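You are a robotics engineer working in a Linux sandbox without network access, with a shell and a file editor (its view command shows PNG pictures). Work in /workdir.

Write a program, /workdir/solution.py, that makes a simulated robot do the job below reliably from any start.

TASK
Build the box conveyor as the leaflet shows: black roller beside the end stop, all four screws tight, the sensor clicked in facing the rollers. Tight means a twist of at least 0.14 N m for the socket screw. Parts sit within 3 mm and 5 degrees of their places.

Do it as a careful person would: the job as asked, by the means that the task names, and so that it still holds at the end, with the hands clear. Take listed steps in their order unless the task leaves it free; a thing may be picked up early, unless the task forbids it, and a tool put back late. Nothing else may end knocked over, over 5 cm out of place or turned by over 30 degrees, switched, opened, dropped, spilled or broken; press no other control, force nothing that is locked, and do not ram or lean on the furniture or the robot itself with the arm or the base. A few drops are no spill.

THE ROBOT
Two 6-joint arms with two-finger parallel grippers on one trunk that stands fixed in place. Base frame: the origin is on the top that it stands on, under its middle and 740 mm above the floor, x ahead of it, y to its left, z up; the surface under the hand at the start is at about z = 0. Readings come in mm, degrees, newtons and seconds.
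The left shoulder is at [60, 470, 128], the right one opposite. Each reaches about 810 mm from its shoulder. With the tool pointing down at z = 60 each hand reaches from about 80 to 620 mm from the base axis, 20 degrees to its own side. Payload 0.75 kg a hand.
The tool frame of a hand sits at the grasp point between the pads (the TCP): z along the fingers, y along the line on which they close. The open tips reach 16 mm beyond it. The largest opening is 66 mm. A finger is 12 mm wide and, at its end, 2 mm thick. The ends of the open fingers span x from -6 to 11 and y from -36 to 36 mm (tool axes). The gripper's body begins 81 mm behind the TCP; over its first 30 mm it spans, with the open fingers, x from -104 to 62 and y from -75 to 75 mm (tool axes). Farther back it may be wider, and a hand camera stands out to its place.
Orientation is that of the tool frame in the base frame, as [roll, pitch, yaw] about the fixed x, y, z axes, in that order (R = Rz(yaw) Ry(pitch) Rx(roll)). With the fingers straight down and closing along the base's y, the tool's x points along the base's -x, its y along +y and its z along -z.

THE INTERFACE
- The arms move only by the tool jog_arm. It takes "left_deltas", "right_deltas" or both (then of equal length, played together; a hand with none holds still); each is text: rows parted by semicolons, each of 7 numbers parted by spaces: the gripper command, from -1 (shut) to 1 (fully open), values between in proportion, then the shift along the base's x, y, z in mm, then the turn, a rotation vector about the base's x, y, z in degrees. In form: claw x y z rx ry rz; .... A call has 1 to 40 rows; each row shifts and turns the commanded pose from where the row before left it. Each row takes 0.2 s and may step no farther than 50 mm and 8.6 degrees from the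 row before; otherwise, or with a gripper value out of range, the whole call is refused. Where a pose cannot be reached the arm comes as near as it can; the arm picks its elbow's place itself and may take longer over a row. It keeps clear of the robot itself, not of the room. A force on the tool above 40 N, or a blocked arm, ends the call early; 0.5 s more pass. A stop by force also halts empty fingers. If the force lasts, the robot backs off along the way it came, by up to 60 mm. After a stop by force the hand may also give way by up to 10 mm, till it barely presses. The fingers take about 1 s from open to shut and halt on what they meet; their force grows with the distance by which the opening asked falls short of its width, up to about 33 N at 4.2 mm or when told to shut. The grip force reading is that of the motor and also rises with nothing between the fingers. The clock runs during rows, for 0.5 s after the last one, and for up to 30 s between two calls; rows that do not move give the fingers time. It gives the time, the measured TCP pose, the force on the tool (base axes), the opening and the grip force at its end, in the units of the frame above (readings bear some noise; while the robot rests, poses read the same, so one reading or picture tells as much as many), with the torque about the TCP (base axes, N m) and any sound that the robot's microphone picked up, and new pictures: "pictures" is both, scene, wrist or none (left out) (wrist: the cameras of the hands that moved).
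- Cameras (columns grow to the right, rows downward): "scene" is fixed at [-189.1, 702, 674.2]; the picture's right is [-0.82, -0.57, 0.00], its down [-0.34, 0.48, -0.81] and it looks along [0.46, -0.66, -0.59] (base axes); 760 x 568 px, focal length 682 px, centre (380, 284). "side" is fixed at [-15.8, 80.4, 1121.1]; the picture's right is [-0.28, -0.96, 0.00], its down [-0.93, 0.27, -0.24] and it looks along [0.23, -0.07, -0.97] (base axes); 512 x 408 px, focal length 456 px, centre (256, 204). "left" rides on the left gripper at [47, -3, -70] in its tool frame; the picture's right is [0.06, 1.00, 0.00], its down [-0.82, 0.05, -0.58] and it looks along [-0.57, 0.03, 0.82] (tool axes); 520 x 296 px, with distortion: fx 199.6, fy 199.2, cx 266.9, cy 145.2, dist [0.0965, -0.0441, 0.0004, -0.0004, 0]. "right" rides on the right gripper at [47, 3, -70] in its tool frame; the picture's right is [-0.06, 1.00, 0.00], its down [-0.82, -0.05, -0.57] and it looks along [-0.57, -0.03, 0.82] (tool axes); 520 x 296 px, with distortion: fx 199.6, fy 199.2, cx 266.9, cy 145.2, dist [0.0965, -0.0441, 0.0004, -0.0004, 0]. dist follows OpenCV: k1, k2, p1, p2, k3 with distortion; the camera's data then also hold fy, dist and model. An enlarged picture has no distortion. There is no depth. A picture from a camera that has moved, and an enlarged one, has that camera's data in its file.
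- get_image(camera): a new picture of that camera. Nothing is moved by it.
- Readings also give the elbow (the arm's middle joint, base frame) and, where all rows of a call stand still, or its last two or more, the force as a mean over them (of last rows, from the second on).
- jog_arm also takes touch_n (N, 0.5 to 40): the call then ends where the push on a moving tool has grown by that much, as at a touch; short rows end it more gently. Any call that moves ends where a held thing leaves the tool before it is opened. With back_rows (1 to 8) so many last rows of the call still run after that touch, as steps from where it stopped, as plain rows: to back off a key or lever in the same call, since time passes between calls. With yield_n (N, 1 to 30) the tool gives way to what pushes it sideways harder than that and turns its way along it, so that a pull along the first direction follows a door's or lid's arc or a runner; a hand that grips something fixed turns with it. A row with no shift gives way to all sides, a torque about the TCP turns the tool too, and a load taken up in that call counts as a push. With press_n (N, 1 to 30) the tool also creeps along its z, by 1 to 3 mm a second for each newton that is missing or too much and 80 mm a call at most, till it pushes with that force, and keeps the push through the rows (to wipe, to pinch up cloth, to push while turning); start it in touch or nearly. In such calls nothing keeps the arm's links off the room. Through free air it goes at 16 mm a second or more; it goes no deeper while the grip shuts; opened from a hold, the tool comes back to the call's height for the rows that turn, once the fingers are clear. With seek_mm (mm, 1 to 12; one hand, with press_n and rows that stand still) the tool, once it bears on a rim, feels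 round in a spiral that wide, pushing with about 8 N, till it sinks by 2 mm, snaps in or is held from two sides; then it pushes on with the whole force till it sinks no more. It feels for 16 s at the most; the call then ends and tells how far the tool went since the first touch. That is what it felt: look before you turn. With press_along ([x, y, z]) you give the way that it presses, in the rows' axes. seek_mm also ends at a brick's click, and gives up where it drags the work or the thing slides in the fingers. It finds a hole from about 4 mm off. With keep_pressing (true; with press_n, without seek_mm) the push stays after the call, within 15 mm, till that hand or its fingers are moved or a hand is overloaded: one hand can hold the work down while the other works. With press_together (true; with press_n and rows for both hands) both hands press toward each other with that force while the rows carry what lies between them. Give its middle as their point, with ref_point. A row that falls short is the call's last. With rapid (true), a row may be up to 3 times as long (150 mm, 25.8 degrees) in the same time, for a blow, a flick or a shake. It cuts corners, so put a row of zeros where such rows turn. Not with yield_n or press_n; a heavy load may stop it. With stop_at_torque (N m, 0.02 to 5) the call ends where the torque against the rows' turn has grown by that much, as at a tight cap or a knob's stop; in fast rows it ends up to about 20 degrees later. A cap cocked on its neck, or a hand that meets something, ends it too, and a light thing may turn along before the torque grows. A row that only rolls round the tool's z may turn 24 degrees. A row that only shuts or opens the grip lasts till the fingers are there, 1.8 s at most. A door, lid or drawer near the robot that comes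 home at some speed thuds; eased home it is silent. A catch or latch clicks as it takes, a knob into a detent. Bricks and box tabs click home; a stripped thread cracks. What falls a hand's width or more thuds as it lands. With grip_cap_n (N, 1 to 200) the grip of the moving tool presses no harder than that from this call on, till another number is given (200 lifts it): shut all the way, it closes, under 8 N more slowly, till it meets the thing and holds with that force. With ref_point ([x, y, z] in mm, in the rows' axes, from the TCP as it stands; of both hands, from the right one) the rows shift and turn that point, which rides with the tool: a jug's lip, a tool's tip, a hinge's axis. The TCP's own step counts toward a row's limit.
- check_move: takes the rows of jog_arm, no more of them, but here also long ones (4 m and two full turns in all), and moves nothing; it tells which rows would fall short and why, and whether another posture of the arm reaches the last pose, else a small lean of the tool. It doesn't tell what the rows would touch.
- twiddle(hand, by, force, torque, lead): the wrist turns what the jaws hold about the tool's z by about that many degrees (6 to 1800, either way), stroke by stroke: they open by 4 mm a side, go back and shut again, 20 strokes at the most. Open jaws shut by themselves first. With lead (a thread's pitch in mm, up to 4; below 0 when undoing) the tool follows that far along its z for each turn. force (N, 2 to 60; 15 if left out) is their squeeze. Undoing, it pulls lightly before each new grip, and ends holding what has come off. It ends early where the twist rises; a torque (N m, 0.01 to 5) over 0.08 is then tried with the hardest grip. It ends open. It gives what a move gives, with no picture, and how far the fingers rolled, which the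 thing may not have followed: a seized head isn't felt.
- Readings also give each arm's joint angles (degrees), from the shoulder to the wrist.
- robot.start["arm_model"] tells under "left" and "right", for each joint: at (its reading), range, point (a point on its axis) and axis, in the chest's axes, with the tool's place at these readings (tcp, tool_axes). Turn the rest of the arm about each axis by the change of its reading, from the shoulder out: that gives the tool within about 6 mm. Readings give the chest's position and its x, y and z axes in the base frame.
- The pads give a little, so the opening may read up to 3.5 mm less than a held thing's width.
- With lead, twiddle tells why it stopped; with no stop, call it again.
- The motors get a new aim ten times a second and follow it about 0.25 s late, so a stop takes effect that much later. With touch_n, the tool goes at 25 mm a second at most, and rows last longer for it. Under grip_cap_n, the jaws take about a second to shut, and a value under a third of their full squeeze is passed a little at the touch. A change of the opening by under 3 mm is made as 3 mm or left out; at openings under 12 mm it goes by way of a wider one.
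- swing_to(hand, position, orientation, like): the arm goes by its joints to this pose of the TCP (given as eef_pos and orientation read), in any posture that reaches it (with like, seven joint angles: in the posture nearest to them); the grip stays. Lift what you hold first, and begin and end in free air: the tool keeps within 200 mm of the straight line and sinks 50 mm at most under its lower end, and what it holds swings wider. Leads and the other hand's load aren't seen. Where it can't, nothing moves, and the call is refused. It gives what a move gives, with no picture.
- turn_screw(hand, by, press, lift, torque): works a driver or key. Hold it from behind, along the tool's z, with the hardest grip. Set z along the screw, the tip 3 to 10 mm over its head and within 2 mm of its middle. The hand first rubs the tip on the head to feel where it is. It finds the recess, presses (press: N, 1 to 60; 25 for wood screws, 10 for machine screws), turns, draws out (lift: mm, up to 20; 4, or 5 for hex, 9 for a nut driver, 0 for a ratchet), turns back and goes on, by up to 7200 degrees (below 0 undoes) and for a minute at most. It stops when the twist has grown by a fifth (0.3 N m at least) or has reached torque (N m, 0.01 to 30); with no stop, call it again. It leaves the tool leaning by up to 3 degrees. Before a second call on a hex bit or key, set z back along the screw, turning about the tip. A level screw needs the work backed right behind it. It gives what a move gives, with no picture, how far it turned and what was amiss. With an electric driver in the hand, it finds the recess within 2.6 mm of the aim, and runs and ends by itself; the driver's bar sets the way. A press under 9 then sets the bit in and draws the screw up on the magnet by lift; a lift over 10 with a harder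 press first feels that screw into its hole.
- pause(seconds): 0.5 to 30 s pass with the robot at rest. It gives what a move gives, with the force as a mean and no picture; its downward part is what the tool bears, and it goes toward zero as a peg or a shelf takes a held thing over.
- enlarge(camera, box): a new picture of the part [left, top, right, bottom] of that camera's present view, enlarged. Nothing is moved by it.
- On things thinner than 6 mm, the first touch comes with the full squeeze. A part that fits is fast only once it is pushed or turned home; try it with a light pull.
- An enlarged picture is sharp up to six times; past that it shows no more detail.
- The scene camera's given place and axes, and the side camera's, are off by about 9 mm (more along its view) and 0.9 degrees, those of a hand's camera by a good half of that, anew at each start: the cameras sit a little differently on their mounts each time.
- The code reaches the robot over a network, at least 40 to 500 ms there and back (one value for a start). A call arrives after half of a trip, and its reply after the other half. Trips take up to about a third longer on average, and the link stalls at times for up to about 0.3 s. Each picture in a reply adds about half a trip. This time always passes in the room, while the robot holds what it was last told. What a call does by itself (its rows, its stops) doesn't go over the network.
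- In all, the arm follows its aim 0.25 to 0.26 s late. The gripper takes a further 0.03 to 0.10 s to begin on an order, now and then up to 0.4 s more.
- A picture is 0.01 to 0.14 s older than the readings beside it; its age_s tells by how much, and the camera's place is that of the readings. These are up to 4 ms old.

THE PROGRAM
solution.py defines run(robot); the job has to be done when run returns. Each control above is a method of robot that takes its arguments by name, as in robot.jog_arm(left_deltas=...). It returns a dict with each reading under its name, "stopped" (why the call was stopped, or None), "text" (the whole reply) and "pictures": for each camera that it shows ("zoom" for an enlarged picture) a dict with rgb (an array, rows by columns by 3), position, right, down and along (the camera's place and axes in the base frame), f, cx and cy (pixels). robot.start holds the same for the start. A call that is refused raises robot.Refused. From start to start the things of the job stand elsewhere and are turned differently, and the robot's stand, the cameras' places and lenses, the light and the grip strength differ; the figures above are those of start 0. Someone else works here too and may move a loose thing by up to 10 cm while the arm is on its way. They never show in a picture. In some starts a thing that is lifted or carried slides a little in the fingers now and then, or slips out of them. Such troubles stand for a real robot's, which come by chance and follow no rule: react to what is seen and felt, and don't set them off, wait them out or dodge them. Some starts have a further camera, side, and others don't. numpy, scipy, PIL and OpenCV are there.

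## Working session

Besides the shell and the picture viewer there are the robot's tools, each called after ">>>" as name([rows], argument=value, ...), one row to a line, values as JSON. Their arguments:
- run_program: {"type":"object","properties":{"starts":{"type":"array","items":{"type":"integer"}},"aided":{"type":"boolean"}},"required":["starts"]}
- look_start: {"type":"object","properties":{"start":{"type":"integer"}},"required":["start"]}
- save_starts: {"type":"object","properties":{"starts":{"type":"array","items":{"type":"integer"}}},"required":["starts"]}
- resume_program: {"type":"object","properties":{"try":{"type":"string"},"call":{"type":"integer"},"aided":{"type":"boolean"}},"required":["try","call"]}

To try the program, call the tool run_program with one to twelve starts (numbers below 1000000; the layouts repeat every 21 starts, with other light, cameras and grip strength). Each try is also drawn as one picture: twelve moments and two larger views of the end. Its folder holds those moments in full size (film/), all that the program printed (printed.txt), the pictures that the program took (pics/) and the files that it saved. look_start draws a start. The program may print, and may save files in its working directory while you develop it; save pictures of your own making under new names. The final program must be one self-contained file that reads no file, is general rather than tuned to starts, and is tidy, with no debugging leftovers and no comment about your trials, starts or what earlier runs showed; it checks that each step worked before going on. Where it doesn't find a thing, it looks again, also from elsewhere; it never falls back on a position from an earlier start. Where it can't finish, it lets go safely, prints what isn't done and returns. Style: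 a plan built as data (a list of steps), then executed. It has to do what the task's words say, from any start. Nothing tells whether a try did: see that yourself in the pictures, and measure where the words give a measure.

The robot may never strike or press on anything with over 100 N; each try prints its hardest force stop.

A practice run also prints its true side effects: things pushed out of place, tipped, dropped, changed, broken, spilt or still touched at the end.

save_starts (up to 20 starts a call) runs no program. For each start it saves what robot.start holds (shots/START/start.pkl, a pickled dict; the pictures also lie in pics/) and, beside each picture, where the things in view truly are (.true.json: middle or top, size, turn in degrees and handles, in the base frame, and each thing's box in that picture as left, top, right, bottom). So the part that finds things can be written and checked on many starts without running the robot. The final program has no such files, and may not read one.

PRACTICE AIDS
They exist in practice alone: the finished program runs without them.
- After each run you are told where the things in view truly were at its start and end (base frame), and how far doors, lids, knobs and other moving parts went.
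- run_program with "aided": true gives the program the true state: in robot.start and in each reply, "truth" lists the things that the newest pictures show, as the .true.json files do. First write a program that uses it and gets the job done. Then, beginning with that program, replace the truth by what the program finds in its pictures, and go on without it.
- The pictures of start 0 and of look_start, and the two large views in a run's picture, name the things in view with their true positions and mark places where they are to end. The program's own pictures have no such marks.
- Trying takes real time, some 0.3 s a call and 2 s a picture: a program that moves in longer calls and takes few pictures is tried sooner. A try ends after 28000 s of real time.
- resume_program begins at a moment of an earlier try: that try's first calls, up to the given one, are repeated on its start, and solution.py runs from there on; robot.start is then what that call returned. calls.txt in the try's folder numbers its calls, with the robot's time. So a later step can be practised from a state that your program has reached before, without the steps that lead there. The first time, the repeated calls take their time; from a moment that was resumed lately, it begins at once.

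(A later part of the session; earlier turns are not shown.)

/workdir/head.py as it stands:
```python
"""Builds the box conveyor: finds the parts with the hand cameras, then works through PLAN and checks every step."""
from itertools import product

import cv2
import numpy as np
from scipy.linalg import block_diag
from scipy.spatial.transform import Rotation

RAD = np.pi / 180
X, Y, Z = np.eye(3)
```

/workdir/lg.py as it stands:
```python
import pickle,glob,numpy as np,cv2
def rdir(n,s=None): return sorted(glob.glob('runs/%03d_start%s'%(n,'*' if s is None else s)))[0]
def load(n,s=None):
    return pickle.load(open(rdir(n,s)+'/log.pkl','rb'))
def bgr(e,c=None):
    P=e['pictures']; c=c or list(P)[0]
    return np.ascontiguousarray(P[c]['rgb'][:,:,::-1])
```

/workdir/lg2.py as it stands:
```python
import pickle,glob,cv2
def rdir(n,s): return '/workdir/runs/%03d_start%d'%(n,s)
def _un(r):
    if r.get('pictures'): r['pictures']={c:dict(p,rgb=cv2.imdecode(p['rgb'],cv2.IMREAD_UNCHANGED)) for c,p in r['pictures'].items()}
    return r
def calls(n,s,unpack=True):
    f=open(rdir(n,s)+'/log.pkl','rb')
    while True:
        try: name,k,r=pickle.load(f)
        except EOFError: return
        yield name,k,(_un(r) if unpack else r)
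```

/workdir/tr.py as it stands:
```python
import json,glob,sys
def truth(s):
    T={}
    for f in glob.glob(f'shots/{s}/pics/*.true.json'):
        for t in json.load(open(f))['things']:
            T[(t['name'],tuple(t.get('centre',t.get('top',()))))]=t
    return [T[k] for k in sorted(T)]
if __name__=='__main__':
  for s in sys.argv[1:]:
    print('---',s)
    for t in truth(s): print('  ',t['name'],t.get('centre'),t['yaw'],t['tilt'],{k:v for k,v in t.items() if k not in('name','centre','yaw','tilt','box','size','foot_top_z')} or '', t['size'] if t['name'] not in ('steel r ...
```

```bash
cd /workdir && cat src/k_job.py body.py rec.py
```

```text
# ---------------------------------------------------------------- the job

# Places for looking, given for the left hand: x, y, z, yaw and pitch.
SURVEY = [(330, 130, 235, 0, 0), (370, 130, 215, 70, -10), (350, 130, 215, -80, 10), (200, 130, 215, -80, 0), (220, 130, 215, 0, 20),
          (200, 150, 215, 80, 0), (300, 400, 215, 80, 0), (300, 400, 215, 0, 20), (300, 400, 215, -80, 0), (390, 400, 215, 0, 0)]
PARKING = (300, 410, 225, 0, 0)
FINGER_BOX = (150, 70, 400, 200)
IN_HAND_COVER = spread(3, 0.6, 3, 1.0, 8, 1.5)


def station(arm, x, y, z, yaw, pitch):
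    return shift(x, arm.sign * y, z) @ down(arm.sign * yaw, pitch)


def misfit(kind, T, seat):
    """How far the worse end of a part is from where it belongs, sideways and in height."""
    ends, homes = apply(T, kind.spine[[0, -1]]), apply(seat, kind.spine[[0, -1]])
    miss = min((ends - homes, ends[::-1] - homes), key=np.linalg.norm)
    return np.linalg.norm(miss[:, :2], axis=1).max(), np.abs(miss[:, 2]).max()


class Job:
    def __init__(self, robot):
        self.robot, belief = robot, Belief()
        self.arms = [Arm(robot, side, belief) for side in ("left", "right")]
        self.world = World(belief, self.arms)
        self.planner = Planner(self.world, self.arms)
        self.last_seen = np.array([300.0, 0.0, 0.0])

    # ---- moving and looking

    def travel(self, arm, goal):
        for other in self.arms:
            if other is not arm:
                self.park(other)
        arm.follow(self.planner.route(arm, goal))

    def park(self, arm):
        goal = station(arm, *PARKING)
        if np.linalg.norm(gap_to(arm.tool, goal)[:3]) > 40:
            arm.follow(self.planner.route(arm, goal))

    def pictures(self, arm, *focus):
        """A wide view, and a close one of each set of points."""
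        views = [arm.eye.view(arm.picture(), arm.gap)]
        for points in focus:
            pixels = np.clip(views[0].project(points), 0, views[0].size)
            half = np.maximum(np.ptp(pixels, axis=0) / 2 + 14, (52, 36))
            middle = np.clip((pixels.min(0) + pixels.max(0)) / 2 + (5, -2), half, views[0].size - half)
            if half[0] < 170 and half[1] < 140:
                views.append(arm.eye.view(arm.picture(np.r_[middle - half, middle + half]), arm.gap))
        return views

    def survey(self):
        """Calibrates both hands on the frame and finds all things."""
        world, views = self.world, []
        for arm in self.arms:
            arm.open(WIDEST)
            pictures = []
            for place in SURVEY:
                self.travel(arm, station(arm, *place))
                pictures += [arm.picture()] if pictures else [arm.picture(FINGER_BOX), arm.picture()]
            arm.eye.tune(pictures[:5], arm.gap)
            own = [arm.eye.view(picture, arm.gap) for picture in pictures[1:]]
            if not any(world.find_frame([own[k] for k in order]) for order in ((2, 0, 4), (4, 3, 0), (3, 2, 1))):
                raise Trouble("the frame is not in sight")
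            for k in (4, 3, 0, 1, 5, 7, 8, 9, 6):
                world.observe([own[k]], world.frame)
            views += own
        world.find_room([view.eye.correct(view) for view in views])
        for kind in LARGE:
            world.search(views, kind)
        for view in views:
            world.tie(view)
        for kind in LARGE + (SCREW,):
            world.search([view.eye.correct(view) for view in views], kind)
        for kind in PARTS:
            if world.missing(kind):
                self.hunt(kind)

    def hunt(self, kind):
        """Looks for missing parts from other places, first from near where something was last seen."""
        world, views = self.world, []
        for arm in sorted(self.arms, key=lambda a: -a.sign * self.last_seen[1]):
            arm.open(WIDEST)
            goals = [moved(station(arm, *place), self.planner.chance.uniform(-1, 1, 6) * (20, 20, 0, 0, 0, 8)) for place in SURVEY]
            for goal in sorted(goals, key=lambda T: np.linalg.norm(T[:2, 3] - self.last_seen[:2])):
                self.travel(arm, goal)
                views += self.pictures(arm)
                world.tie(views[-1])
                if len(views) > 1:
                    world.search(views, kind, 0.77 if len(views) < 6 else 0.72)
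                if not world.missing(kind):
                    return
        world.search(views, kind, 0.64)

    def lose(self, thing):
        self.last_seen = thing.T[:3, 3]
        self.world.refuted.append(self.last_seen)
        self.world.remove(thing)
        raise Trouble(f"the {thing.kind.name} is not where it was")

    def sight(self, arm, thing):
        """Measures a loose thing from close by."""
        corners = np.vstack([corners for _, corners in thing.solids()])
        views = self.pictures(arm, corners)
        if sighted(views[0], apply(raised(self.world.frame.T, WALL_TOP), self.world.frame.kind.spine), []).mean() > 0.3:
            self.world.observe(views[:1], self.world.frame)
        if not self.world.confirm(views, thing):
            self.lose(thing)

    def check_grip(self, arm):
        """Notices when the part has left the fingers."""
        if arm.part and not -5.5 < arm.gap - arm.hold.width < 4:
            name, self.last_seen, arm.part = arm.part.name, arm.tool[:3, 3], None
            raise Trouble(f"the {name} is not in the fingers")

    def measure(self, arm, *focus):
        """Measures how the part sits in the fingers, and where the frame is."""
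        self.check_grip(arm)
        kind, to_part = arm.part, adjoint(arm.hold.T @ shift(z=12))
        views = self.pictures(arm, *focus)
        cover, solids = to_part @ IN_HAND_COVER @ to_part.T, self.world.solids()
        fit = refine(kind, views, arm.load(), cover, [])
        if fit.share < 0.72:
            slips = [arm.load() @ twist(to_part @ (x, 0, z, 0, pitch, 0)) for x, z, pitch in product((0, -8, 8), (0, 5), (0, -15, 15))]
            fit = max([fit] + [refine(kind, views, T, cover, []) for T in slips], key=lambda f: f.score)
        if fit.good:
            arm.hold = Hold(inv(fit.T) @ arm.tool, arm.hold.width, arm.hold.opening, 0.0)
        framed = self.world.observe(views, self.world.frame, blockers=kind.shape.placed(arm.load()))
        return fit.good and framed.good

    # ---- picking and laying down

    def pick(self, move):
        arm, thing = move.arm, move.thing
        planned = move.tool()
        arm.open(move.hold.opening)
        self.travel(arm, planned @ shift(z=-BACK_OFF))
        for distance in (BACK_OFF / 2, 8):
            self.sight(arm, thing)
            change = gap_to(planned, move.tool())
            if np.linalg.norm(change[:3]) > 7 or np.linalg.norm(change[3:]) > 9:
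                return
            arm.slide(move.tool() @ shift(z=-distance))
        arm.settle(move.tool() @ shift(z=-8), 1.2, 2)
        arm.slide(move.tool())
        arm.settle(move.tool(), 1.2, 1)
        thing.misses += 1
        arm.open(0)
        if not -5.5 < arm.gap - move.hold.width < 4:
            arm.open(move.hold.opening)
            arm.slide(arm.tool @ shift(z=-BACK_OFF))
            raise Trouble(f"the fingers missed the {thing.kind.name}")
        slip = untwist(inv(move.tool()) @ arm.tool) * (1, 0, 1, 0, 1, 0)
        arm.part, arm.hold = thing.kind, Hold(move.hold.T @ twist(slip), move.hold.width, move.hold.opening, 0.0)
        arm.spot, arm.misses = move.spot, 0
        self.world.remove(thing)
        arm.slide(raised(arm.tool, BACK_OFF), pace=10)
        self.check_grip(arm)

    def let_go(self, arm):
        """Opens the fingers, backs off and measures the part where it has come to lie."""
        thing = self.world.add(arm.part, arm.load())
        arm.part = None
        arm.open(arm.hold.opening)
        arm.slide(arm.tool @ shift(z=-BACK_OFF / 2))
        arm.slide(arm.tool @ shift(z=-BACK_OFF / 2))
        self.sight(arm, thing)
        return thing

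    def landing(self, arm, T):
        """How the held part is best turned to come down at T, or None if it cannot."""
        costs, turns = rate(arm, arm.part, [arm.hold], T, self.world.solids())
        return turns[0] if np.isfinite(costs[0]) else None

    def lay_down(self, arm, goal):
        """Lays the part on a free spot of the table from which it can be taken to the goal."""
        kind, solids = arm.part, self.world.solids()
        self.measure(arm, apply(arm.load(), kind.spine))
        if arm.spot is None or self.landing(arm, arm.spot) is None:
            finals = self.planner.finals(kind, goal, solids)
            arm.spot = self.planner.relay(arm, kind, [arm.hold], np.zeros(1), finals, solids)[2]
        if arm.spot is None:
            raise Trouble(f"there is no free spot for the {kind.name}")
        spot = arm.spot @ self.landing(arm, arm.spot)
        spot = raised(spot, -kind.lowest(spot))
        self.travel(arm, raised(spot, BACK_OFF) @ arm.hold.T)
        self.measure(arm, apply(arm.load(), kind.spine))
        arm.slide(raised(spot, 8) @ arm.hold.T)
        arm.slide(raised(spot, -3) @ arm.hold.T, pace=4, free=False)
        self.let_go(arm)

    # ---- fitting parts

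    def insert(self, arm, step, turned):
        """Brings the held part into its seat; tells whether it is there when the hand has let go."""
        kind, world = arm.part, self.world

        def aim(height, x=0.0, y=0.0):
            return raised(world.frame.T @ shift(x, y) @ step.seat, height) @ turned @ arm.hold.T

        def height():
            return (arm.load()[:3, 3] - (world.frame.T @ step.seat)[:3, 3])[2]

        def measure():
            return self.measure(arm, *[apply(world.frame.T @ step.seat, ends) for ends in kind.ends])

        arm.misses += 1
        self.travel(arm, aim(kind.above + 22))
        measure()
        arm.slide(aim(kind.above + 4))
        measure()
        arm.settle(aim(kind.above + 3), 0.8, 2)
        arm.slide(aim(kind.entry + 2), pace=6, free=False)
        arm.slide(aim(kind.entry - 6), pace=4, free=False)
        for radius in (2.0, 3.5):
            if height() > kind.entry - 3:
                circle = [aim(kind.entry - 6, radius * np.cos(a), radius * np.sin(a)) for a in np.radians(np.arange(0, 406, 45))]
                arm.follow([arm.joints_for(T) for T in circle + [aim(kind.entry - 6)]], free=False)
        if height() < kind.entry - 3:
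            arm.slide(aim(-3), pace=4, free=False)
            measure()
            if misfit(kind, arm.load(), world.frame.T @ step.seat)[1] < kind.play:
                thing = self.let_go(arm)
                if max(misfit(kind, thing.T, world.frame.T @ step.seat)) < kind.play:
                    world.build_in(thing, step.seat)
                    return True
                return False
        arm.slide(aim(kind.above + 10))
        return False

    def seat(self, step):
        """One move towards seating a part; tells whether it is seated."""
        kind, world = step.kind, self.world
        goal, arm = world.frame.T @ step.seat, next((arm for arm in self.arms if arm.part), None)
        if arm:
            turned = self.landing(arm, goal) if arm.spot is None and arm.misses < 4 else None
            return self.lay_down(arm, goal) if turned is None else self.insert(arm, step, turned)
        if world.missing(kind):
            self.hunt(kind)
        if not world.of(kind):
            raise Trouble(f"no {kind.name} is in sight")
        self.pick(self.planner.first_move(world.of(kind), goal))
        return False

    def clear_frame(self, step):
        """One move towards taking out what lies in the frame; tells whether it is empty."""
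        frame, arm = self.world.frame.T, next((arm for arm in self.arms if arm.part), None)
        goals = {each.kind: frame @ each.seat for each in PLAN if each.kind}
        if arm:
            return self.lay_down(arm, goals[arm.part])
        for thing in self.world.things:
            points = apply(inv(frame) @ thing.T, thing.kind.spine)
            if thing.kind in goals and ((np.abs(points[:, 0] - 10) < 180) & (np.abs(points[:, 1]) < 70)).any():
                return self.pick(self.planner.first_move([thing], goals[thing.kind], aside=True))
        return True

    def find_things(self, step):
        self.survey()
        return True

    def rest(self, step):
        for arm in self.arms:
            self.park(arm)
        return True

    def recover(self):
        """After trouble: finds out what the hands still hold, and gets them clear."""
        for arm in self.arms:
            if arm.part:
                arm.open(0)
                if not -5.5 < arm.gap - arm.hold.width < 4:
                    self.last_seen, arm.part = arm.tool[:3, 3], None
                    arm.open(arm.hold.opening)
            if arm.tool[2, 3] < 110:
                arm.slide(arm.links.drawn_in(raised(arm.tool, 30), 0))

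    def do(self, step):
        for _ in range(16):
            try:
                if step.action(self, step):
                    return True
            except (Trouble, self.robot.Refused) as trouble:
                print(f"{step.name}: {trouble}")
                self.recover()
        return False


class Step:
    def __init__(self, name, action, kind=None, seat=None):
        self.name, self.action, self.kind, self.seat = name, action, kind, seat


HOLES = [shift(x, y) for y in (RAIL_LINE, -RAIL_LINE) for x in (SCREW_AT, -SCREW_AT)]
PLAN = [
    Step("find the parts", Job.find_things),
    Step("clear the frame", Job.clear_frame),
    *[Step(f"seat steel roller {k + 1}", Job.seat, STEEL_ROLLER, shift(x, 0, 40) @ turn(z=90)) for k, x in enumerate(SLOTS[-2::-1])],
    Step("seat the black roller", Job.seat, BLACK_ROLLER, shift(SLOTS[-1], 0, 40) @ turn(z=90)),
    *[Step(f"seat rail {k + 1}", Job.seat, RAIL, shift(0, y, WALL_TOP + 7)) for k, y in enumerate((RAIL_LINE, -RAIL_LINE))],
    *[Step(f"set screw {k + 1}", Job.seat, SCREW, raised(hole, WALL_TOP + 13.5)) for k, hole in enumerate(HOLES)],
    Step("seat the end stop", Job.seat, END_STOP, shift(END_WALL, 0, END_WALL_TOP + 16) @ turn(z=90)),
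    Step("click the sensor in", Job.seat, SENSOR, shift(*SOCKET, 60)),
    Step("take the hands away", Job.rest),
]
import io, os
RESUME = None
STOP = 4
def _ids():
    return {k: v for k, v in globals().items() if isinstance(v, Kind) or (isinstance(v, type) and v.__module__ == Kind.__module__)}
def save_state(job, k, name):
    ids = {id(v): n for n, v in _ids().items()}; ids[id(job.robot)] = 'robot'
    class P(pickle.Pickler):
        def persistent_id(s, o): return ids.get(id(o))
    with open(name, 'wb') as f: P(f).dump((k, job))
def load_state(name, robot):
    ids = dict(_ids(), robot=robot)
    class U(pickle.Unpickler):
        def persistent_load(s, n): return ids[n]
    return U(open(name, 'rb')).load()
CUR = {}
def spy(cls, name, after):
    f = getattr(cls, name)
    def g(self, *a, **k):
        r = f(self, *a, **k); after(self, r, *a, **k); return r
    setattr(cls, name, g)
def fmt(v, d=1): return ' '.join('%.*f' % (d, x) for x in v)
def where(arm):
    job, step = CUR['job'], CUR['step']
    if arm.part and step.kind is arm.part:
        S = job.world.frame.T @ step.seat; L = arm.load()
        if np.linalg.norm(L[:3, 3] - S[:3, 3]) < 70:
            e = apply(inv(job.world.frame.T), apply(L, arm.part.spine[[0, -1]])); h = apply(step.seat, arm.part.spine[[0, -1]])
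            d = min((e - h, e[::-1] - h), key=np.linalg.norm)
            return 'seat ' + fmt(d.mean(0)) + ' ends ' + fmt((d[1] - d[0]) / 2)
    return 'tool ' + fmt(arm.tool[:3, 3])
def instrument():
    spy(Arm, 'command', lambda a, r, *x, **k: note('   move', a.side[0], where(a), 'gap %.1f' % a.gap, 'F', fmt(r[a.side + '_ft_force'], 0), r.get('sound') or ''))
    spy(Arm, 'open', lambda a, r, o: note('   open', a.side[0], o, 'gap %.1f' % a.gap))
    spy(Job, 'measure', lambda j, r, a, *f: note('  measure', r, where(a), 'hold', fmt(untwist(inv(a.hold.T))), 'fits', *CUR['fits'][-2:]))
    spy(World, 'confirm', lambda w, r, v, t, *x: note('  confirm', r, t.kind.name, fmt(t.T[:3, 3]), 'fits', *CUR['fits'][-3:]))
    spy(World, 'search', lambda w, r, v, k, *x: k in PARTS and note('  search', k.name, len(v), [fmt(t.T[:3, 3], 0) for t in w.of(k)]))
    spy(Planner, 'first_move', lambda p, m, *x, **k: note(' plan', m.arm.side, m.thing.kind.name, fmt(m.thing.T[:3, 3]), 'cost %.0f' % m.cost, 'tilt %.0f' % np.degrees(np.arccos(-m.tool()[2, 2] * .99999)),
        'hold', fmt(untwist(inv(m.hold.T)), 0), 'open', m.hold.opening, 'spot', m.spot is not None and fmt(m.spot[:3, 3], 0)))
    f0 = refine; CUR['fits'] = []
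    def refine2(kind, *a, **k):
        f = f0(kind, *a, **k); CUR['fits'] = CUR['fits'][-5:] + ['%s:%.2f/%d/%.1f' % (kind.name[:3], f.share, f.count, f.fill)]; return f
    globals()['refine'] = refine2
    globals()['print'] = lambda *a: note('!!', *a)
def run(robot):
    robot = Rec(robot); REC.append(robot); instrument(); first = 0
    open('src.py', 'w').write(open(__file__).read())
    if RESUME:
        first, job = load_state(RESUME, robot)
        for a in job.arms: a.take(robot.start)
    else: job = Job(robot)
    CUR['job'] = job; out = []
    try:
        for k, step in enumerate(PLAN):
            if k < first: continue
            if k >= STOP: break
            CUR['step'] = step; note('STEP', k, step.name); t0 = robot.t
            if k: save_state(job, k, 'state%02d_%d.pkl' % (k, robot.n))
            ok = job.do(step); out.append('%d%s' % (robot.t - t0, '' if ok else 'FAIL'))
            if not ok: break
        else: k += 1
        save_state(job, k, 'state%02d_%d_end.pkl' % (k, robot.n))
    except Exception:
        note(traceback.format_exc()); out.append('EXC')
    import builtins; builtins.print(*out)


# ---- development only
import pickle, time, traceback
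def _pack(r):
    r = dict(r)
    if r.get('pictures'):
        r['pictures'] = {c: dict(p, rgb=cv2.imencode('.png', p['rgb'])[1]) for c, p in r['pictures'].items()}
    return r
class Rec:
    def __init__(s, robot):
        s._r = robot; s.start = robot.start; s.Refused = robot.Refused; s._f = open('log.pkl', 'wb'); s.n = 0; s.t = 0
        pickle.dump(('start', {}, _pack(robot.start)), s._f)
    def __getattr__(s, name):
        def call(**k):
            s.n += 1
            try: r = getattr(s._r, name)(**k)
            except s.Refused as e:
                pickle.dump((name, k, {'refused': str(e)}), s._f); s._f.flush(); note('REFUSED', name, e); raise
            pickle.dump((name, k, _pack(r)), s._f); s._f.flush(); s.t = r.get('t', s.t)
            return r
        return call
_N = []
def note(*a):
    np.set_printoptions(precision=2, suppress=True, linewidth=200)
    if not _N: _N.append(open('notes.txt', 'w'))
    __import__('builtins').print('%d %.0fs' % (REC[0].n, REC[0].t), *['%.2f' % v if isinstance(v, float) else v for v in a], file=_N[0], flush=True)
REC = []
```

```bash
cd /workdir && ls v pics runs runs/015_start5 | head -150; cat rp.py fv.py dry.py; python3 tr.py 5
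```

```text
pics:

runs:
002_start2
003_start7
004_start2
005_start2
006_start2
006_start23
006_start44
007_start6
008_start0
008_start1
008_start11
008_start15
008_start17
008_start19
008_start6
008_start7
009_start10
009_start3
010_start3
011_start0
011_start10
011_start12
011_start13
011_start3
011_start4
011_start5
011_start9
012_start0
013_start0
013_start5
014_start5
015_start5

runs/015_start5:
calls.txt
film
film.png
log.pkl
notes.txt
pics
printed.txt
solution.py
src.py
state01_46.pkl
state02_46.pkl
state02_466_end.pkl

v:
a.png
b.png
c.png
d0.png
d10.png
d12.png
d13.png
d3.png
d4.png
d5.png
d9.png
# replay a run with its own source; dump every refine call (inputs and result) at the wanted call numbers
import sys,os,runpy,pickle,numpy as np
from dry import R
from lg2 import rdir
class Done(BaseException): pass
n,st=int(sys.argv[1]),int(sys.argv[2]); want=[tuple(map(int,(a.split('-')*2)[:2])) for a in sys.argv[3:]]
os.makedirs('/tmp/dry%d'%st,exist_ok=True); os.chdir('/tmp/dry%d'%st)
G={'__name__':'sol','__file__':rdir(n,st)+'/src.py'}; exec(compile(open(G['__file__']).read(),'src.py','exec'),G)
f0=G['refine']; out=[]
def refine(kind,views,guess,cover,blockers,start=None,**k):
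    f=f0(kind,views,guess,cover,blockers,start,**k); c=G['REC'][0].n
    if c>max(b for a,b in want): raise Done
    if any(a<=c<=b for a,b in want):
        out.append(dict(call=c,kind=kind.name,length=kind.length,rows=list(kind.shape.rows),solids=list(kind.shape.solids),guess=guess,cover=cover,blockers=blockers,start=start,T=f.T,share=f.share,count=f.count,fill=f.fill,
            views=[dict(rgb=v.rgb,f=v.f,centre=v.centre,T=v.T,blind=v.blind,tool=v.tool) for v in views]))
    return f
G['refine']=refine; G['save_state']=lambda *a:None
try: G['run'](R(n,st))
except Done: pass
pickle.dump(out,open('/workdir/fits.pkl','wb')); print([(i,o['call'],o['kind'][:3],round(float(o['share']),2)) for i,o in enumerate(out)])
from dev import *
def load_fits():
    F=pickle.load(open('/workdir/fits.pkl','rb'))
    for o in F:
        vs=[]
        for d in o['views']:
            v=View(dict(rgb=d['rgb'],f=d['f'],cx=d['centre'][0]+.5,cy=d['centre'][1]+.5),d['T']); v.blind=d['blind']; v.tool=d['tool']; vs.append(v)
        o['views']=vs; o['shape']=Shape(); o['shape'].rows=o['rows']; o['shape'].solids=o['solids']
        o['K']={(k.name,round(k.length)):k for k in LARGE+(SCREW,)}.get((o['kind'],round(o['length'])))
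    return F
def show(F,idx,out='/workdir/v/a.png',cols=3,gain=1.0):
    ims=[];lab=[]
    for i in idx:
        o=F[i]
        for v in o['views']:
            img=np.clip(v.rgb[...,::-1]*gain,0,255).astype(np.uint8); img[v.blind]=img[v.blind]//2+(30,0,0)
            im=draw(v,[(o['shape'],o['T']),(o['shape'],o['guess'])][::-1],1,o['blockers'],img)
            k=min(520/im.shape[1],300/im.shape[0]); ims.append(im if k>=1 else cv2.resize(im,None,fx=k,fy=k,interpolation=cv2.INTER_AREA)); lab.append('%d c%d %s %.2f'%(i,o['call'],o['kind'],o['share']))
    mont(ims,out,cols,1,lab)
if __name__=='__main__':
    import sys; F=load_fits(); show(F,list(map(int,sys.argv[1:])) or range(len(F)))
# dry run against the logged survey of another run, to catch plain errors
import runpy,os,sys
from lg2 import calls
class Refused(Exception): pass
class R:
    Refused=Refused
    def __init__(s,n,st): s.it=calls(n,st); s.start=next(s.it)[2]
    def __getattr__(s,name):
        def f(**k):
            nm,kk,r=next(s.it)
            assert nm==name,(nm,name)
            if 'refused' in r: raise Refused(r['refused'])
            return r
        return f
if __name__=='__main__':
    os.makedirs('/tmp/dry',exist_ok=True); os.chdir('/tmp/dry')
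    runpy.run_path(sys.argv[3] if len(sys.argv)>3 else '/workdir/solution.py')['run'](R(int(sys.argv[1]),int(sys.argv[2])))
--- 5
   box sensor [382.0, -375.0, 11.0] 96.0 82  
   brake roller [410.0, 200.0, 22.0] -102.0 0  
   end stop [294.0, -313.0, 16.0] -87.0 0  
   guide rail [458.0, -49.0, 19.0] -88.0 0  
   guide rail [518.0, -46.0, 19.0] -88.0 0  
   roller rest [420.0, 247.0, 14.0] -102.0 0  [140.0, 136.0, 27.0]
   socket screw [168.0, -176.0, 18.0] -86.0 0  
   socket screw [171.0, -213.0, 18.0] -86.0 0  
   socket screw [276.0, -505.0, 5.0] 2.0 80  
   socket screw [282.0, -408.0, 5.0] 151.0 81  
   steel roller [248.0, 229.0, 22.0] -93.0 0  
   steel roller [250.0, 277.0, 22.0] -93.0 0  
   steel roller [253.0, 324.0, 22.0] -93.0 0  
   steel roller [367.0, 495.0, 14.0] 81.0 0  
   steel roller [420.0, 247.0, 22.0] -102.0 0  
   steel roller [430.0, 294.0, 22.0] -102.0 0  
```

View /workdir/start0/pics/000_scene.png

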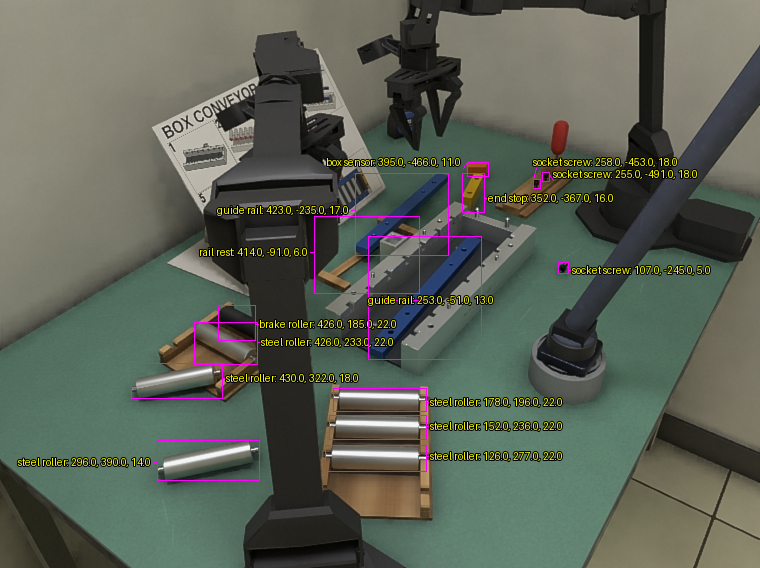

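```bash
cd /workdir && for d in runs/002_start2 runs/003_start7 runs/004_start2; do echo $d; ls $d $d/pics | head -60 | tr '\n' ' '; echo; done; cat lg2.py dev.py mont.py
```

```text
runs/002_start2
runs/002_start2: calls.txt film film.png leaf0.png leaf1.png leaf2.png leaf3.png leaf4.png leaf5.png leaf6.png pics printed.txt solution.py  runs/002_start2/pics: 000_left.json 000_left.png 000_right.json 000_right.png 000_scene.json 000_scene.png 000_side.json 000_side.png 001_left.json 001_left.png 001_right.json 001_right.png 001_scene.json 001_scene.png 002_zoom.json 002_zoom.png 003_zoom.json 003_zoom.png 004_zoom.json 004_zoom.png 005_zoom.json 005_zoom.png 006_zoom.json 006_zoom.png 007_zoom.json 007_zoom.png 008_zoom.json 008_zoom.png 
runs/003_start7
runs/003_start7: pics  runs/003_start7/pics: 000_left.json 000_left.png 000_right.json 000_right.png 000_scene.json 000_scene.png 000_side.json 000_side.png 
runs/004_start2
runs/004_start2: calls.txt film film.png log.pkl pics printed.txt solution.py  runs/004_start2/pics: 000_left.json 000_left.png 000_right.json 000_right.png 000_scene.json 000_scene.png 000_side.json 000_side.png 003_right.json 003_right.png 004_zoom.json 004_zoom.png 007_right.json 007_right.png 008_zoom.json 008_zoom.png 010_right.json 010_right.png 011_zoom.json 011_zoom.png 014_right.json 014_right.png 015_zoom.json 015_zoom.png 017_right.json 017_right.png 018_zoom.json 018_zoom.png 021_right.json 021_right.png 022_zoom.json 022_zoom.png 024_right.json 024_right.png 025_zoom.json 025_zoom.png 028_right.json 028_right.png 029_zoom.json 029_zoom.png 031_right.json 031_right.png 032_zoom.json 032_zoom.png 035_right.json 035_right.png 036_zoom.json 036_zoom.png 039_right.json 039_right.png 
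import pickle,glob,cv2
def rdir(n,s): return '/workdir/runs/%03d_start%d'%(n,s)
def _un(r):
    if r.get('pictures'): r['pictures']={c:dict(p,rgb=cv2.imdecode(p['rgb'],cv2.IMREAD_UNCHANGED)) for c,p in r['pictures'].items()}
    return r
def calls(n,s,unpack=True):
    f=open(rdir(n,s)+'/log.pkl','rb')
    while True:
        try: name,k,r=pickle.load(f)
        except EOFError: return
        yield name,k,(_un(r) if unpack else r)
import glob,pickle,numpy as np,cv2,time
np.set_printoptions(precision=2,suppress=True,linewidth=200)
exec(open('/workdir/head.py').read())
for _f in sorted(glob.glob('/workdir/src/*.py')): exec(compile(open(_f).read(),_f,'exec'))
from lg import *
from mont import mont
def undist(p):
    if 'dist' not in p: return p
    K=np.array([[p['f'],0,p['cx']-.5],[0,p['fy'],p['cy']-.5],[0,0,1]]); s=1.25
    K2=np.array([[p['f']*s,0,p['cx']*s-.5],[0,p['f']*s,p['cy']*s-.5],[0,0,1]])
    m=cv2.initUndistortRectifyMap(K,np.array(p['dist']),None,K2,(650,370),cv2.CV_32FC1)
    q=dict(p); q['rgb']=cv2.remap(p['rgb'],m[0],m[1],cv2.INTER_CUBIC,borderMode=cv2.BORDER_REPLICATE); q.update(f=p['f']*s,cx=p['cx']*s,cy=p['cy']*s); del q['dist']
    q['blind']=(m[0]<1)|(m[0]>518)|(m[1]<1)|(m[1]>294)
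    return q
def draw(view,items,scale=1.5,blockers=(),img=None):
    im=cv2.resize(np.clip(view.rgb[:,:,::-1],0,255).astype(np.uint8) if img is None else img,None,fx=scale,fy=scale,interpolation=cv2.INTER_CUBIC).copy()
    for k,(shape,T) in enumerate(items):
        m=Marks(view,shape,T,2,blockers,'plain',3.0)
        for p in m.pixels: 
            x,y=np.round((p+.5)*scale-.5).astype(int); im[max(y,0):y+1,max(x,0):x+1]=[(0,0,255),(0,255,255),(255,0,255),(0,255,0),(255,255,0)][k%5]
            if scale>=1.5: im[max(y,0):y+2,max(x,0):x+2]=im[y,x]
    return im
def tool(st,h): return pose(st[h+'_eef_pos'],Rotation.from_euler('xyz',st[h+'_orientation'],degrees=True).as_matrix())
import sys,cv2,numpy as np
def mont(files,out,cols=2,scale=1.0,labels=None):
    ims=[cv2.imread(f) if isinstance(f,str) else f for f in files]
    ims=[cv2.resize(i,None,fx=scale,fy=scale,interpolation=cv2.INTER_CUBIC if scale>1 else cv2.INTER_AREA) for i in ims]
    h=max(i.shape[0] for i in ims);w=max(i.shape[1] for i in ims)
    rows=(len(ims)+cols-1)//cols
    M=np.zeros((rows*h,cols*w,3),np.uint8)
    for k,i in enumerate(ims):
        i=i.copy()
        t=labels[k] if labels else (files[k] if isinstance(files[k],str) else str(k))
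        cv2.putText(i,str(t)[-40:],(3,14),cv2.FONT_HERSHEY_SIMPLEX,0.45,(0,255,255),1)
        M[k//cols*h:k//cols*h+i.shape[0],k%cols*w:k%cols*w+i.shape[1]]=i
    cv2.imwrite(out,M)
if __name__=='__main__':
    mont(sys.argv[4:],sys.argv[1],int(sys.argv[2]),float(sys.argv[3]))
```

```bash
cd /workdir && python3 mont.py v/b.png 3 0.8 runs/002_start2/leaf[0-6].png && python3 -c "
import cv2; print(cv2.imread('/workdir/v/b.png').shape)"
```

```text
(1362, 1824, 3)
```

View /workdir/v/b.png

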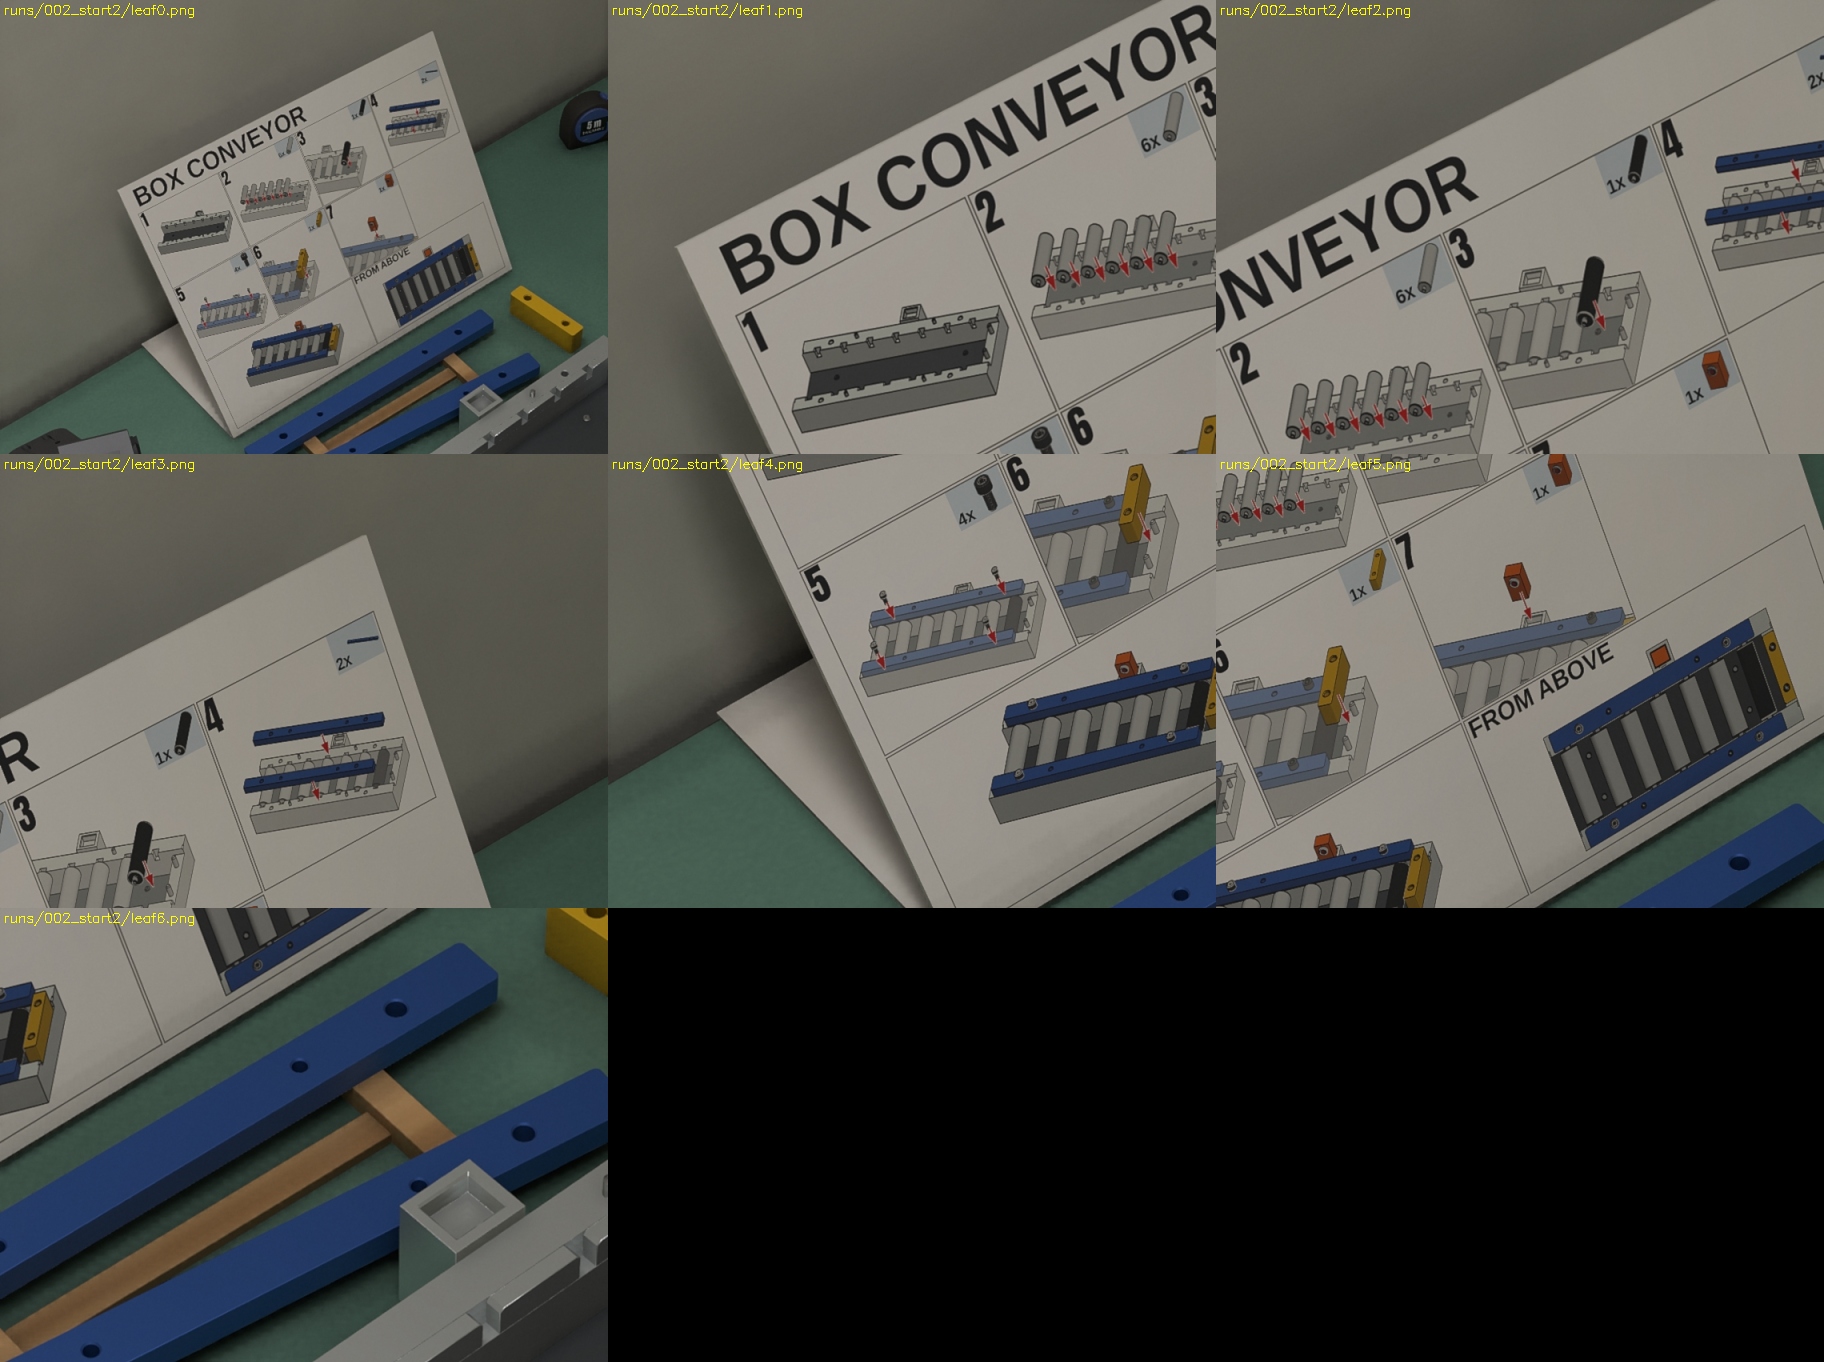

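```bash
cd /workdir && grep -v '   move\|search\|   open' runs/015_start5/notes.txt | cut -c1-200 | head -50
```

```text
0 0s STEP 0 find the parts
46 93s STEP 1 clear the frame
46 93s STEP 2 seat steel roller 1
46 93s  plan left steel roller 365.6 493.3 13.5 cost 5 tilt 24 hold 2 0 9 0 156 0 open 42.12 spot False
51 130s   confirm False steel roller 365.6 493.3 13.5 fits scr:0.41/21/0.0 scr:0.41/21/0.0 ste:0.49/241/1.0
51 130s !! seat steel roller 1: the steel roller is not where it was
95 244s  plan left steel roller 247.8 272.4 21.9 cost 5 tilt 23 hold 2 0 9 0 156 0 open 42.12 spot False
100 259s   confirm True steel roller 242.9 274.5 14.5 fits ste:0.78/109/0.0 ste:0.65/218/1.0 ste:0.65/211/1.0
143 370s  plan left steel roller 364.7 492.1 13.6 cost 5 tilt 24 hold 2 0 9 0 156 0 open 42.12 spot False
147 379s   confirm False steel roller 364.7 492.1 13.6 fits ste:0.73/72/0.0 ste:0.40/114/1.0 ste:0.53/242/1.0
147 379s !! seat steel roller 1: the steel roller is not where it was
191 489s  plan left steel roller 412.2 250.9 30.8 cost 5 tilt 17 hold 2 0 9 0 156 0 open 42.12 spot False
195 501s   confirm True steel roller 416.3 250.1 13.4 fits ste:0.75/41/0.0 ste:0.77/202/1.0 ste:0.77/202/1.0
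238 624s  plan left steel roller 418.6 295.3 17.6 cost 6 tilt 17 hold 2 0 9 0 156 0 open 42.12 spot False
242 633s   confirm True steel roller 427.4 294.0 23.3 fits ste:0.64/101/0.0 ste:0.68/255/1.0 ste:0.69/257/1.0
285 747s  plan left steel roller 427.5 293.1 23.0 cost 5 tilt 21 hold 2 0 9 0 156 0 open 42.12 spot False
289 756s   confirm True steel roller 428.9 293.8 22.1 fits ste:0.63/104/0.0 ste:0.75/181/1.0 ste:0.75/190/1.0
292 758s   confirm True steel roller 429.6 293.4 21.9 fits ste:0.75/190/1.0 ste:0.70/180/1.0 ste:0.77/235/1.0
304 779s   measure False seat -4.1 6.0 45.7 ends 0.6 -0.0 -0.7 hold 8.9 -0.7 3.4 -0.4 157.5 -0.9 fits ste:0.74/390/0.9 fra:0.49/363/1.0
308 782s   measure True seat -0.2 -0.8 24.7 ends 0.3 -0.0 -1.7 hold 9.5 -0.7 3.2 -0.1 156.5 -0.8 fits ste:0.77/347/0.9 fra:0.65/292/1.0
317 794s   measure True seat -0.2 0.3 3.0 ends 0.1 -0.0 -2.1 hold 6.6 -0.4 4.0 0.4 153.8 1.6 fits ste:0.72/362/1.0 fra:0.80/344/1.0
322 800s   measure True seat 0.3 10.1 56.1 ends 0.3 -0.0 0.7 hold 17.1 -0.3 6.3 0.1 154.2 1.7 fits ste:0.64/393/1.0 fra:0.76/400/1.0
326 804s   measure True seat -1.1 -7.8 27.5 ends 0.1 -0.0 0.6 hold 9.6 -0.7 2.9 0.3 154.8 0.8 fits ste:0.79/368/1.0 fra:0.79/238/1.0
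333 811s   measure True seat -0.1 1.9 2.2 ends 0.2 -0.0 -1.2 hold 9.0 -0.5 3.9 0.5 152.8 0.6 fits ste:0.75/370/1.0 fra:0.81/306/1.0
338 815s   measure True seat 0.8 0.1 47.0 ends -0.2 -0.0 0.9 hold 9.7 -0.3 2.0 0.6 153.7 0.4 fits ste:0.82/366/0.9 fra:0.82/356/1.0
342 818s   measure True seat -1.2 -1.0 24.1 ends -0.0 -0.0 -2.1 hold 9.5 -0.2 2.4 0.7 151.6 0.5 fits ste:0.77/357/0.9 fra:0.80/317/1.0
353 836s   measure True seat 0.1 0.5 55.6 ends 0.0 -0.0 -1.0 hold 10.4 0.6 2.8 0.6 150.8 1.0 fits ste:0.44/343/0.9 fra:0.80/383/1.0
357 840s   measure True seat -0.7 -0.6 27.4 ends 0.3 -0.0 0.2 hold 9.3 -0.7 3.3 0.7 151.2 -0.2 fits ste:0.77/361/0.9 fra:0.81/331/1.0
365 850s   measure True seat 0.2 0.6 0.3 ends 1.0 -0.0 -2.1 hold 7.0 -0.5 4.9 0.9 148.0 -1.9 fits ste:0.63/395/1.0 fra:0.80/314/1.0
370 856s   confirm True steel roller 301.1 -115.3 44.1 fits fra:0.79/225/1.0 ste:0.76/230/1.0 ste:0.77/229/1.0
375 869s  plan right steel roller 301.2 -115.3 44.1 cost 1 tilt 24 hold 2 0 9 0 156 0 open 42.12 spot False
379 878s   confirm True steel roller 301.7 -116.2 44.1 fits fra:0.84/207/1.0 ste:0.80/216/1.0 ste:0.81/216/1.0
382 880s   confirm True steel roller 302.0 -116.2 43.9 fits fra:0.85/265/1.0 ste:0.79/242/1.0 ste:0.81/239/1.0
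391 895s   measure True seat 0.4 0.5 43.8 ends -0.0 -0.0 -2.1 hold 1.6 -0.4 11.3 0.2 156.4 -0.2 fits ste:0.81/380/1.0 fra:0.84/405/1.0
395 898s   measure True seat 0.1 4.6 26.4 ends 0.1 -0.0 -0.5 hold -3.1 -0.2 9.1 0.6 156.8 -2.4 fits ste:0.68/380/1.0 fra:0.81/387/1.0
404 910s   measure True seat 0.4 0.5 0.4 ends 0.5 -0.1 -2.9 hold -3.5 -0.4 11.4 -0.1 160.8 -3.0 fits ste:0.73/367/1.0 fra:0.80/395/1.0
409 914s   measure True seat -0.6 2.6 48.1 ends -0.6 -0.1 3.3 hold -4.3 -0.1 8.4 0.6 157.2 -2.8 fits ste:0.74/383/1.0 fra:0.84/403/1.0
413 917s   measure False seat 0.3 0.6 30.9 ends -0.0 -0.0 0.4 hold -4.3 -0.1 8.4 0.6 157.2 -2.8 fits ste:0.57/445/1.0 fra:0.83/432/1.0
423 934s   measure True seat 0.2 -1.0 45.2 ends 0.3 -1.1 -10.9 hold -2.5 0.1 9.6 1.1 169.0 -3.0 fits ste:0.57/338/1.0 fra:0.83/507/1.0
427 937s   measure True seat -0.0 -4.8 28.8 ends -0.6 -0.0 0.0 hold 1.1 -0.2 11.6 1.1 168.7 -3.0 fits ste:0.85/329/1.0 fra:0.82/339/1.0
438 954s   measure True seat -0.3 0.2 48.0 ends -0.1 -1.1 10.5 hold 1.6 0.0 9.8 0.6 157.3 -2.7 fits ste:0.82/340/1.0 fra:0.82/225/1.0
442 956s   measure True seat 1.5 4.4 26.7 ends 0.5 -0.0 -1.5 hold -3.3 -0.2 9.9 0.0 159.4 -3.2 fits ste:0.70/369/1.0 fra:0.83/373/1.0
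450 965s   measure True seat 0.1 -2.0 0.9 ends 0.0 -0.0 0.1 hold -0.8 0.1 11.6 0.5 159.8 -3.6 fits ste:0.63/368/1.0 fra:0.80/398/1.0
455 971s   confirm True steel roller 297.6 -116.3 44.0 fits fra:0.83/224/1.0 ste:0.81/212/1.0 ste:0.82/211/1.0
455 971s  plan right steel roller 297.6 -116.3 44.0 cost 1 tilt 24 hold 2 0 9 0 156 0 open 42.12 spot False
459 982s   confirm True steel roller 301.1 -116.6 43.8 fits fra:0.83/200/1.0 ste:0.84/204/1.0 ste:0.84/204/1.0
462 984s   confirm True steel roller 301.9 -116.7 43.5 fits fra:0.84/244/1.0 ste:0.84/239/1.0 ste:0.84/239/1.0
```

```bash
cd /workdir && cat > tq.py <<'E'
import sys,numpy as np
from lg2 import calls
n,s=int(sys.argv[1]),int(sys.argv[2]); want=set(map(int,sys.argv[4:])); key=sys.argv[3]
for i,(name,k,r) in enumerate(calls(n,s,False)):
    if i in want:
        t=r.get('truth')
        print(i,name,[x for x in (t or []) if key in str(x)] if not isinstance(t,dict) else t)
E
python3 tq.py 15 5 steel 317 369 370 455 | cut -c1-1800
```

```text
317 enlarge [{'name': 'steel roller', 'centre': [367.0, 495.0, 14.0], 'size': [27.0, 122.0, 27.0], 'yaw': 81.0, 'tilt': 0, 'foot_top_z': [0.0, 28.0]}, {'name': 'steel roller', 'centre': [253.0, 324.0, 22.0], 'size': [27.0, 122.0, 27.0], 'yaw': -93.0, 'tilt': 0, 'foot_top_z': [8.0, 36.0]}, {'name': 'steel roller', 'centre': [250.0, 277.0, 22.0], 'size': [27.0, 122.0, 27.0], 'yaw': -93.0, 'tilt': 0, 'foot_top_z': [8.0, 36.0]}, {'name': 'steel roller', 'centre': [248.0, 229.0, 22.0], 'size': [27.0, 122.0, 27.0], 'yaw': -93.0, 'tilt': 0, 'foot_top_z': [8.0, 36.0]}, {'name': 'steel roller', 'centre': [302.0, -115.0, 42.0], 'size': [27.0, 122.0, 27.0], 'yaw': 90.0, 'tilt': 21, 'foot_top_z': [22.0, 61.0]}, {'name': 'steel roller', 'centre': [420.0, 248.0, 22.0], 'size': [27.0, 122.0, 27.0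], 'yaw': -102.0, 'tilt': 0, 'foot_top_z': [8.0, 36.0]}]
369 enlarge [{'name': 'steel roller', 'centre': [367.0, 495.0, 14.0], 'size': [27.0, 122.0, 27.0], 'yaw': 81.0, 'tilt': 0, 'foot_top_z': [0.0, 28.0]}, {'name': 'steel roller', 'centre': [253.0, 324.0, 22.0], 'size': [27.0, 122.0, 27.0], 'yaw': -93.0, 'tilt': 0, 'foot_top_z': [8.0, 36.0]}, {'name': 'steel roller', 'centre': [250.0, 277.0, 22.0], 'size': [27.0, 122.0, 27.0], 'yaw': -93.0, 'tilt': 0, 'foot_top_z': [8.0, 36.0]}, {'name': 'steel roller', 'centre': [248.0, 229.0, 22.0], 'size': [27.0, 122.0, 27.0], 'yaw': -93.0, 'tilt': 0, 'foot_top_z': [8.0, 36.0]}, {'name': 'steel roller', 'centre': [302.0, -115.0, 40.0], 'size': [27.0, 122.0, 27.0], 'yaw': 90.0, 'tilt': 16, 'foot_top_z': [23.0, 57.0]}, {'name': 'steel roller', 'centre': [420.0, 248.0, 22.0], 'size': [27.0, 122.0, 27.0], 'yaw': -102.0, 'tilt': 0, 'foot_top_z': [8.0, 36.0]}]
370 enlarge [{'name': 'steel roller', 'centre': [367.0, 495.0, 14.0], 'size': [27.0, 122.0, 27.0], 'yaw': 81.0, 'tilt': 0, 'foot_top_z': [0.0, 28.0]}, {'name': 'steel roller', 'centre': [253.0, 324.0, 22.0], 'size': [27.0, 122.0, 27.0], 'yaw': -93.0, 'tilt': 0, 'foot_top_z': [8.0, 36.0]}, {'name': 'steel roller', 'centre': [250.0, 277.0, 22.0], 'size': [27.0, 122.0, 27.0], 'yaw': -93.0, 'tilt': 0, 'foot_top_z': [8.0, 36.0]}, {'name': 'steel roller', 'centre': [248.0, 229.0, 22.0], 'size': [27.0, 122.0, 27.0], 'yaw': -93.0, 'tilt': 0, 'foot_top_z': [8.0, 36.0]}, {'name': 'steel roller', 'centre': [302.0, -115.0, 40.0], 'size': [27.0, 122.0, 27.0], 'yaw': 90.0, 'tilt': 16, 'foot_top_z': [23.0, 57.0]}, {'name': 'steel roller', 'centre': [420.0, 248.0, 22.0], 'size': [27.0, 122.0, 27.0], 'yaw': -102.0, 'tilt': 0, 'foot_top_z': [8.0, 36.0]}]
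455 enlarge [{'name': 'steel roller', 'centre': [367.0, 495.0, 14.0], 'size': [27.0, 122.0, 27.0], 'yaw': 81.0, 'tilt': 0, 'foot_top_z': [0.0, 28.0]}, {'name': 'steel roller', 'centre': [253.0, 324.0, 22.0], 'size': [27.0, 122.0, 27.0], 'yaw': -93.0, 'tilt': 0, 'foot_top_z': [8.0, 36.0]}, {'name': 'steel roller', 'centre': [250.0, 277.0, 22.0], 'size': [27.0, 122.0, 27.0], 'yaw': -93.0, 'tilt': 0, 'foot_top_z': [8.0, 36.0]}, {'name': 'steel roller', 'centre': [248.0, 229.0, 22.0], 'size': [27.0, 122.0, 27.0], 'yaw': -93.0, 'tilt': 0, 'foot_top_z': [8.0, 36.0]}, {'name': 'steel roller', 'centre': [302.0, -115.0, 40.0], 'size': [27.0, 122.0, 27.0], 'yaw': -90.0, 'tilt': 20, 'foot_top_z': [22.0, 58.0]}, {'name': 'steel roller', 'centre': [420.0, 248.0, 22.0], 'size': [27.0, 122.0, 27.0], 'yaw': -102.0, 'tilt': 0, 'foot_top_z': [8.0, 36.0]}]
```

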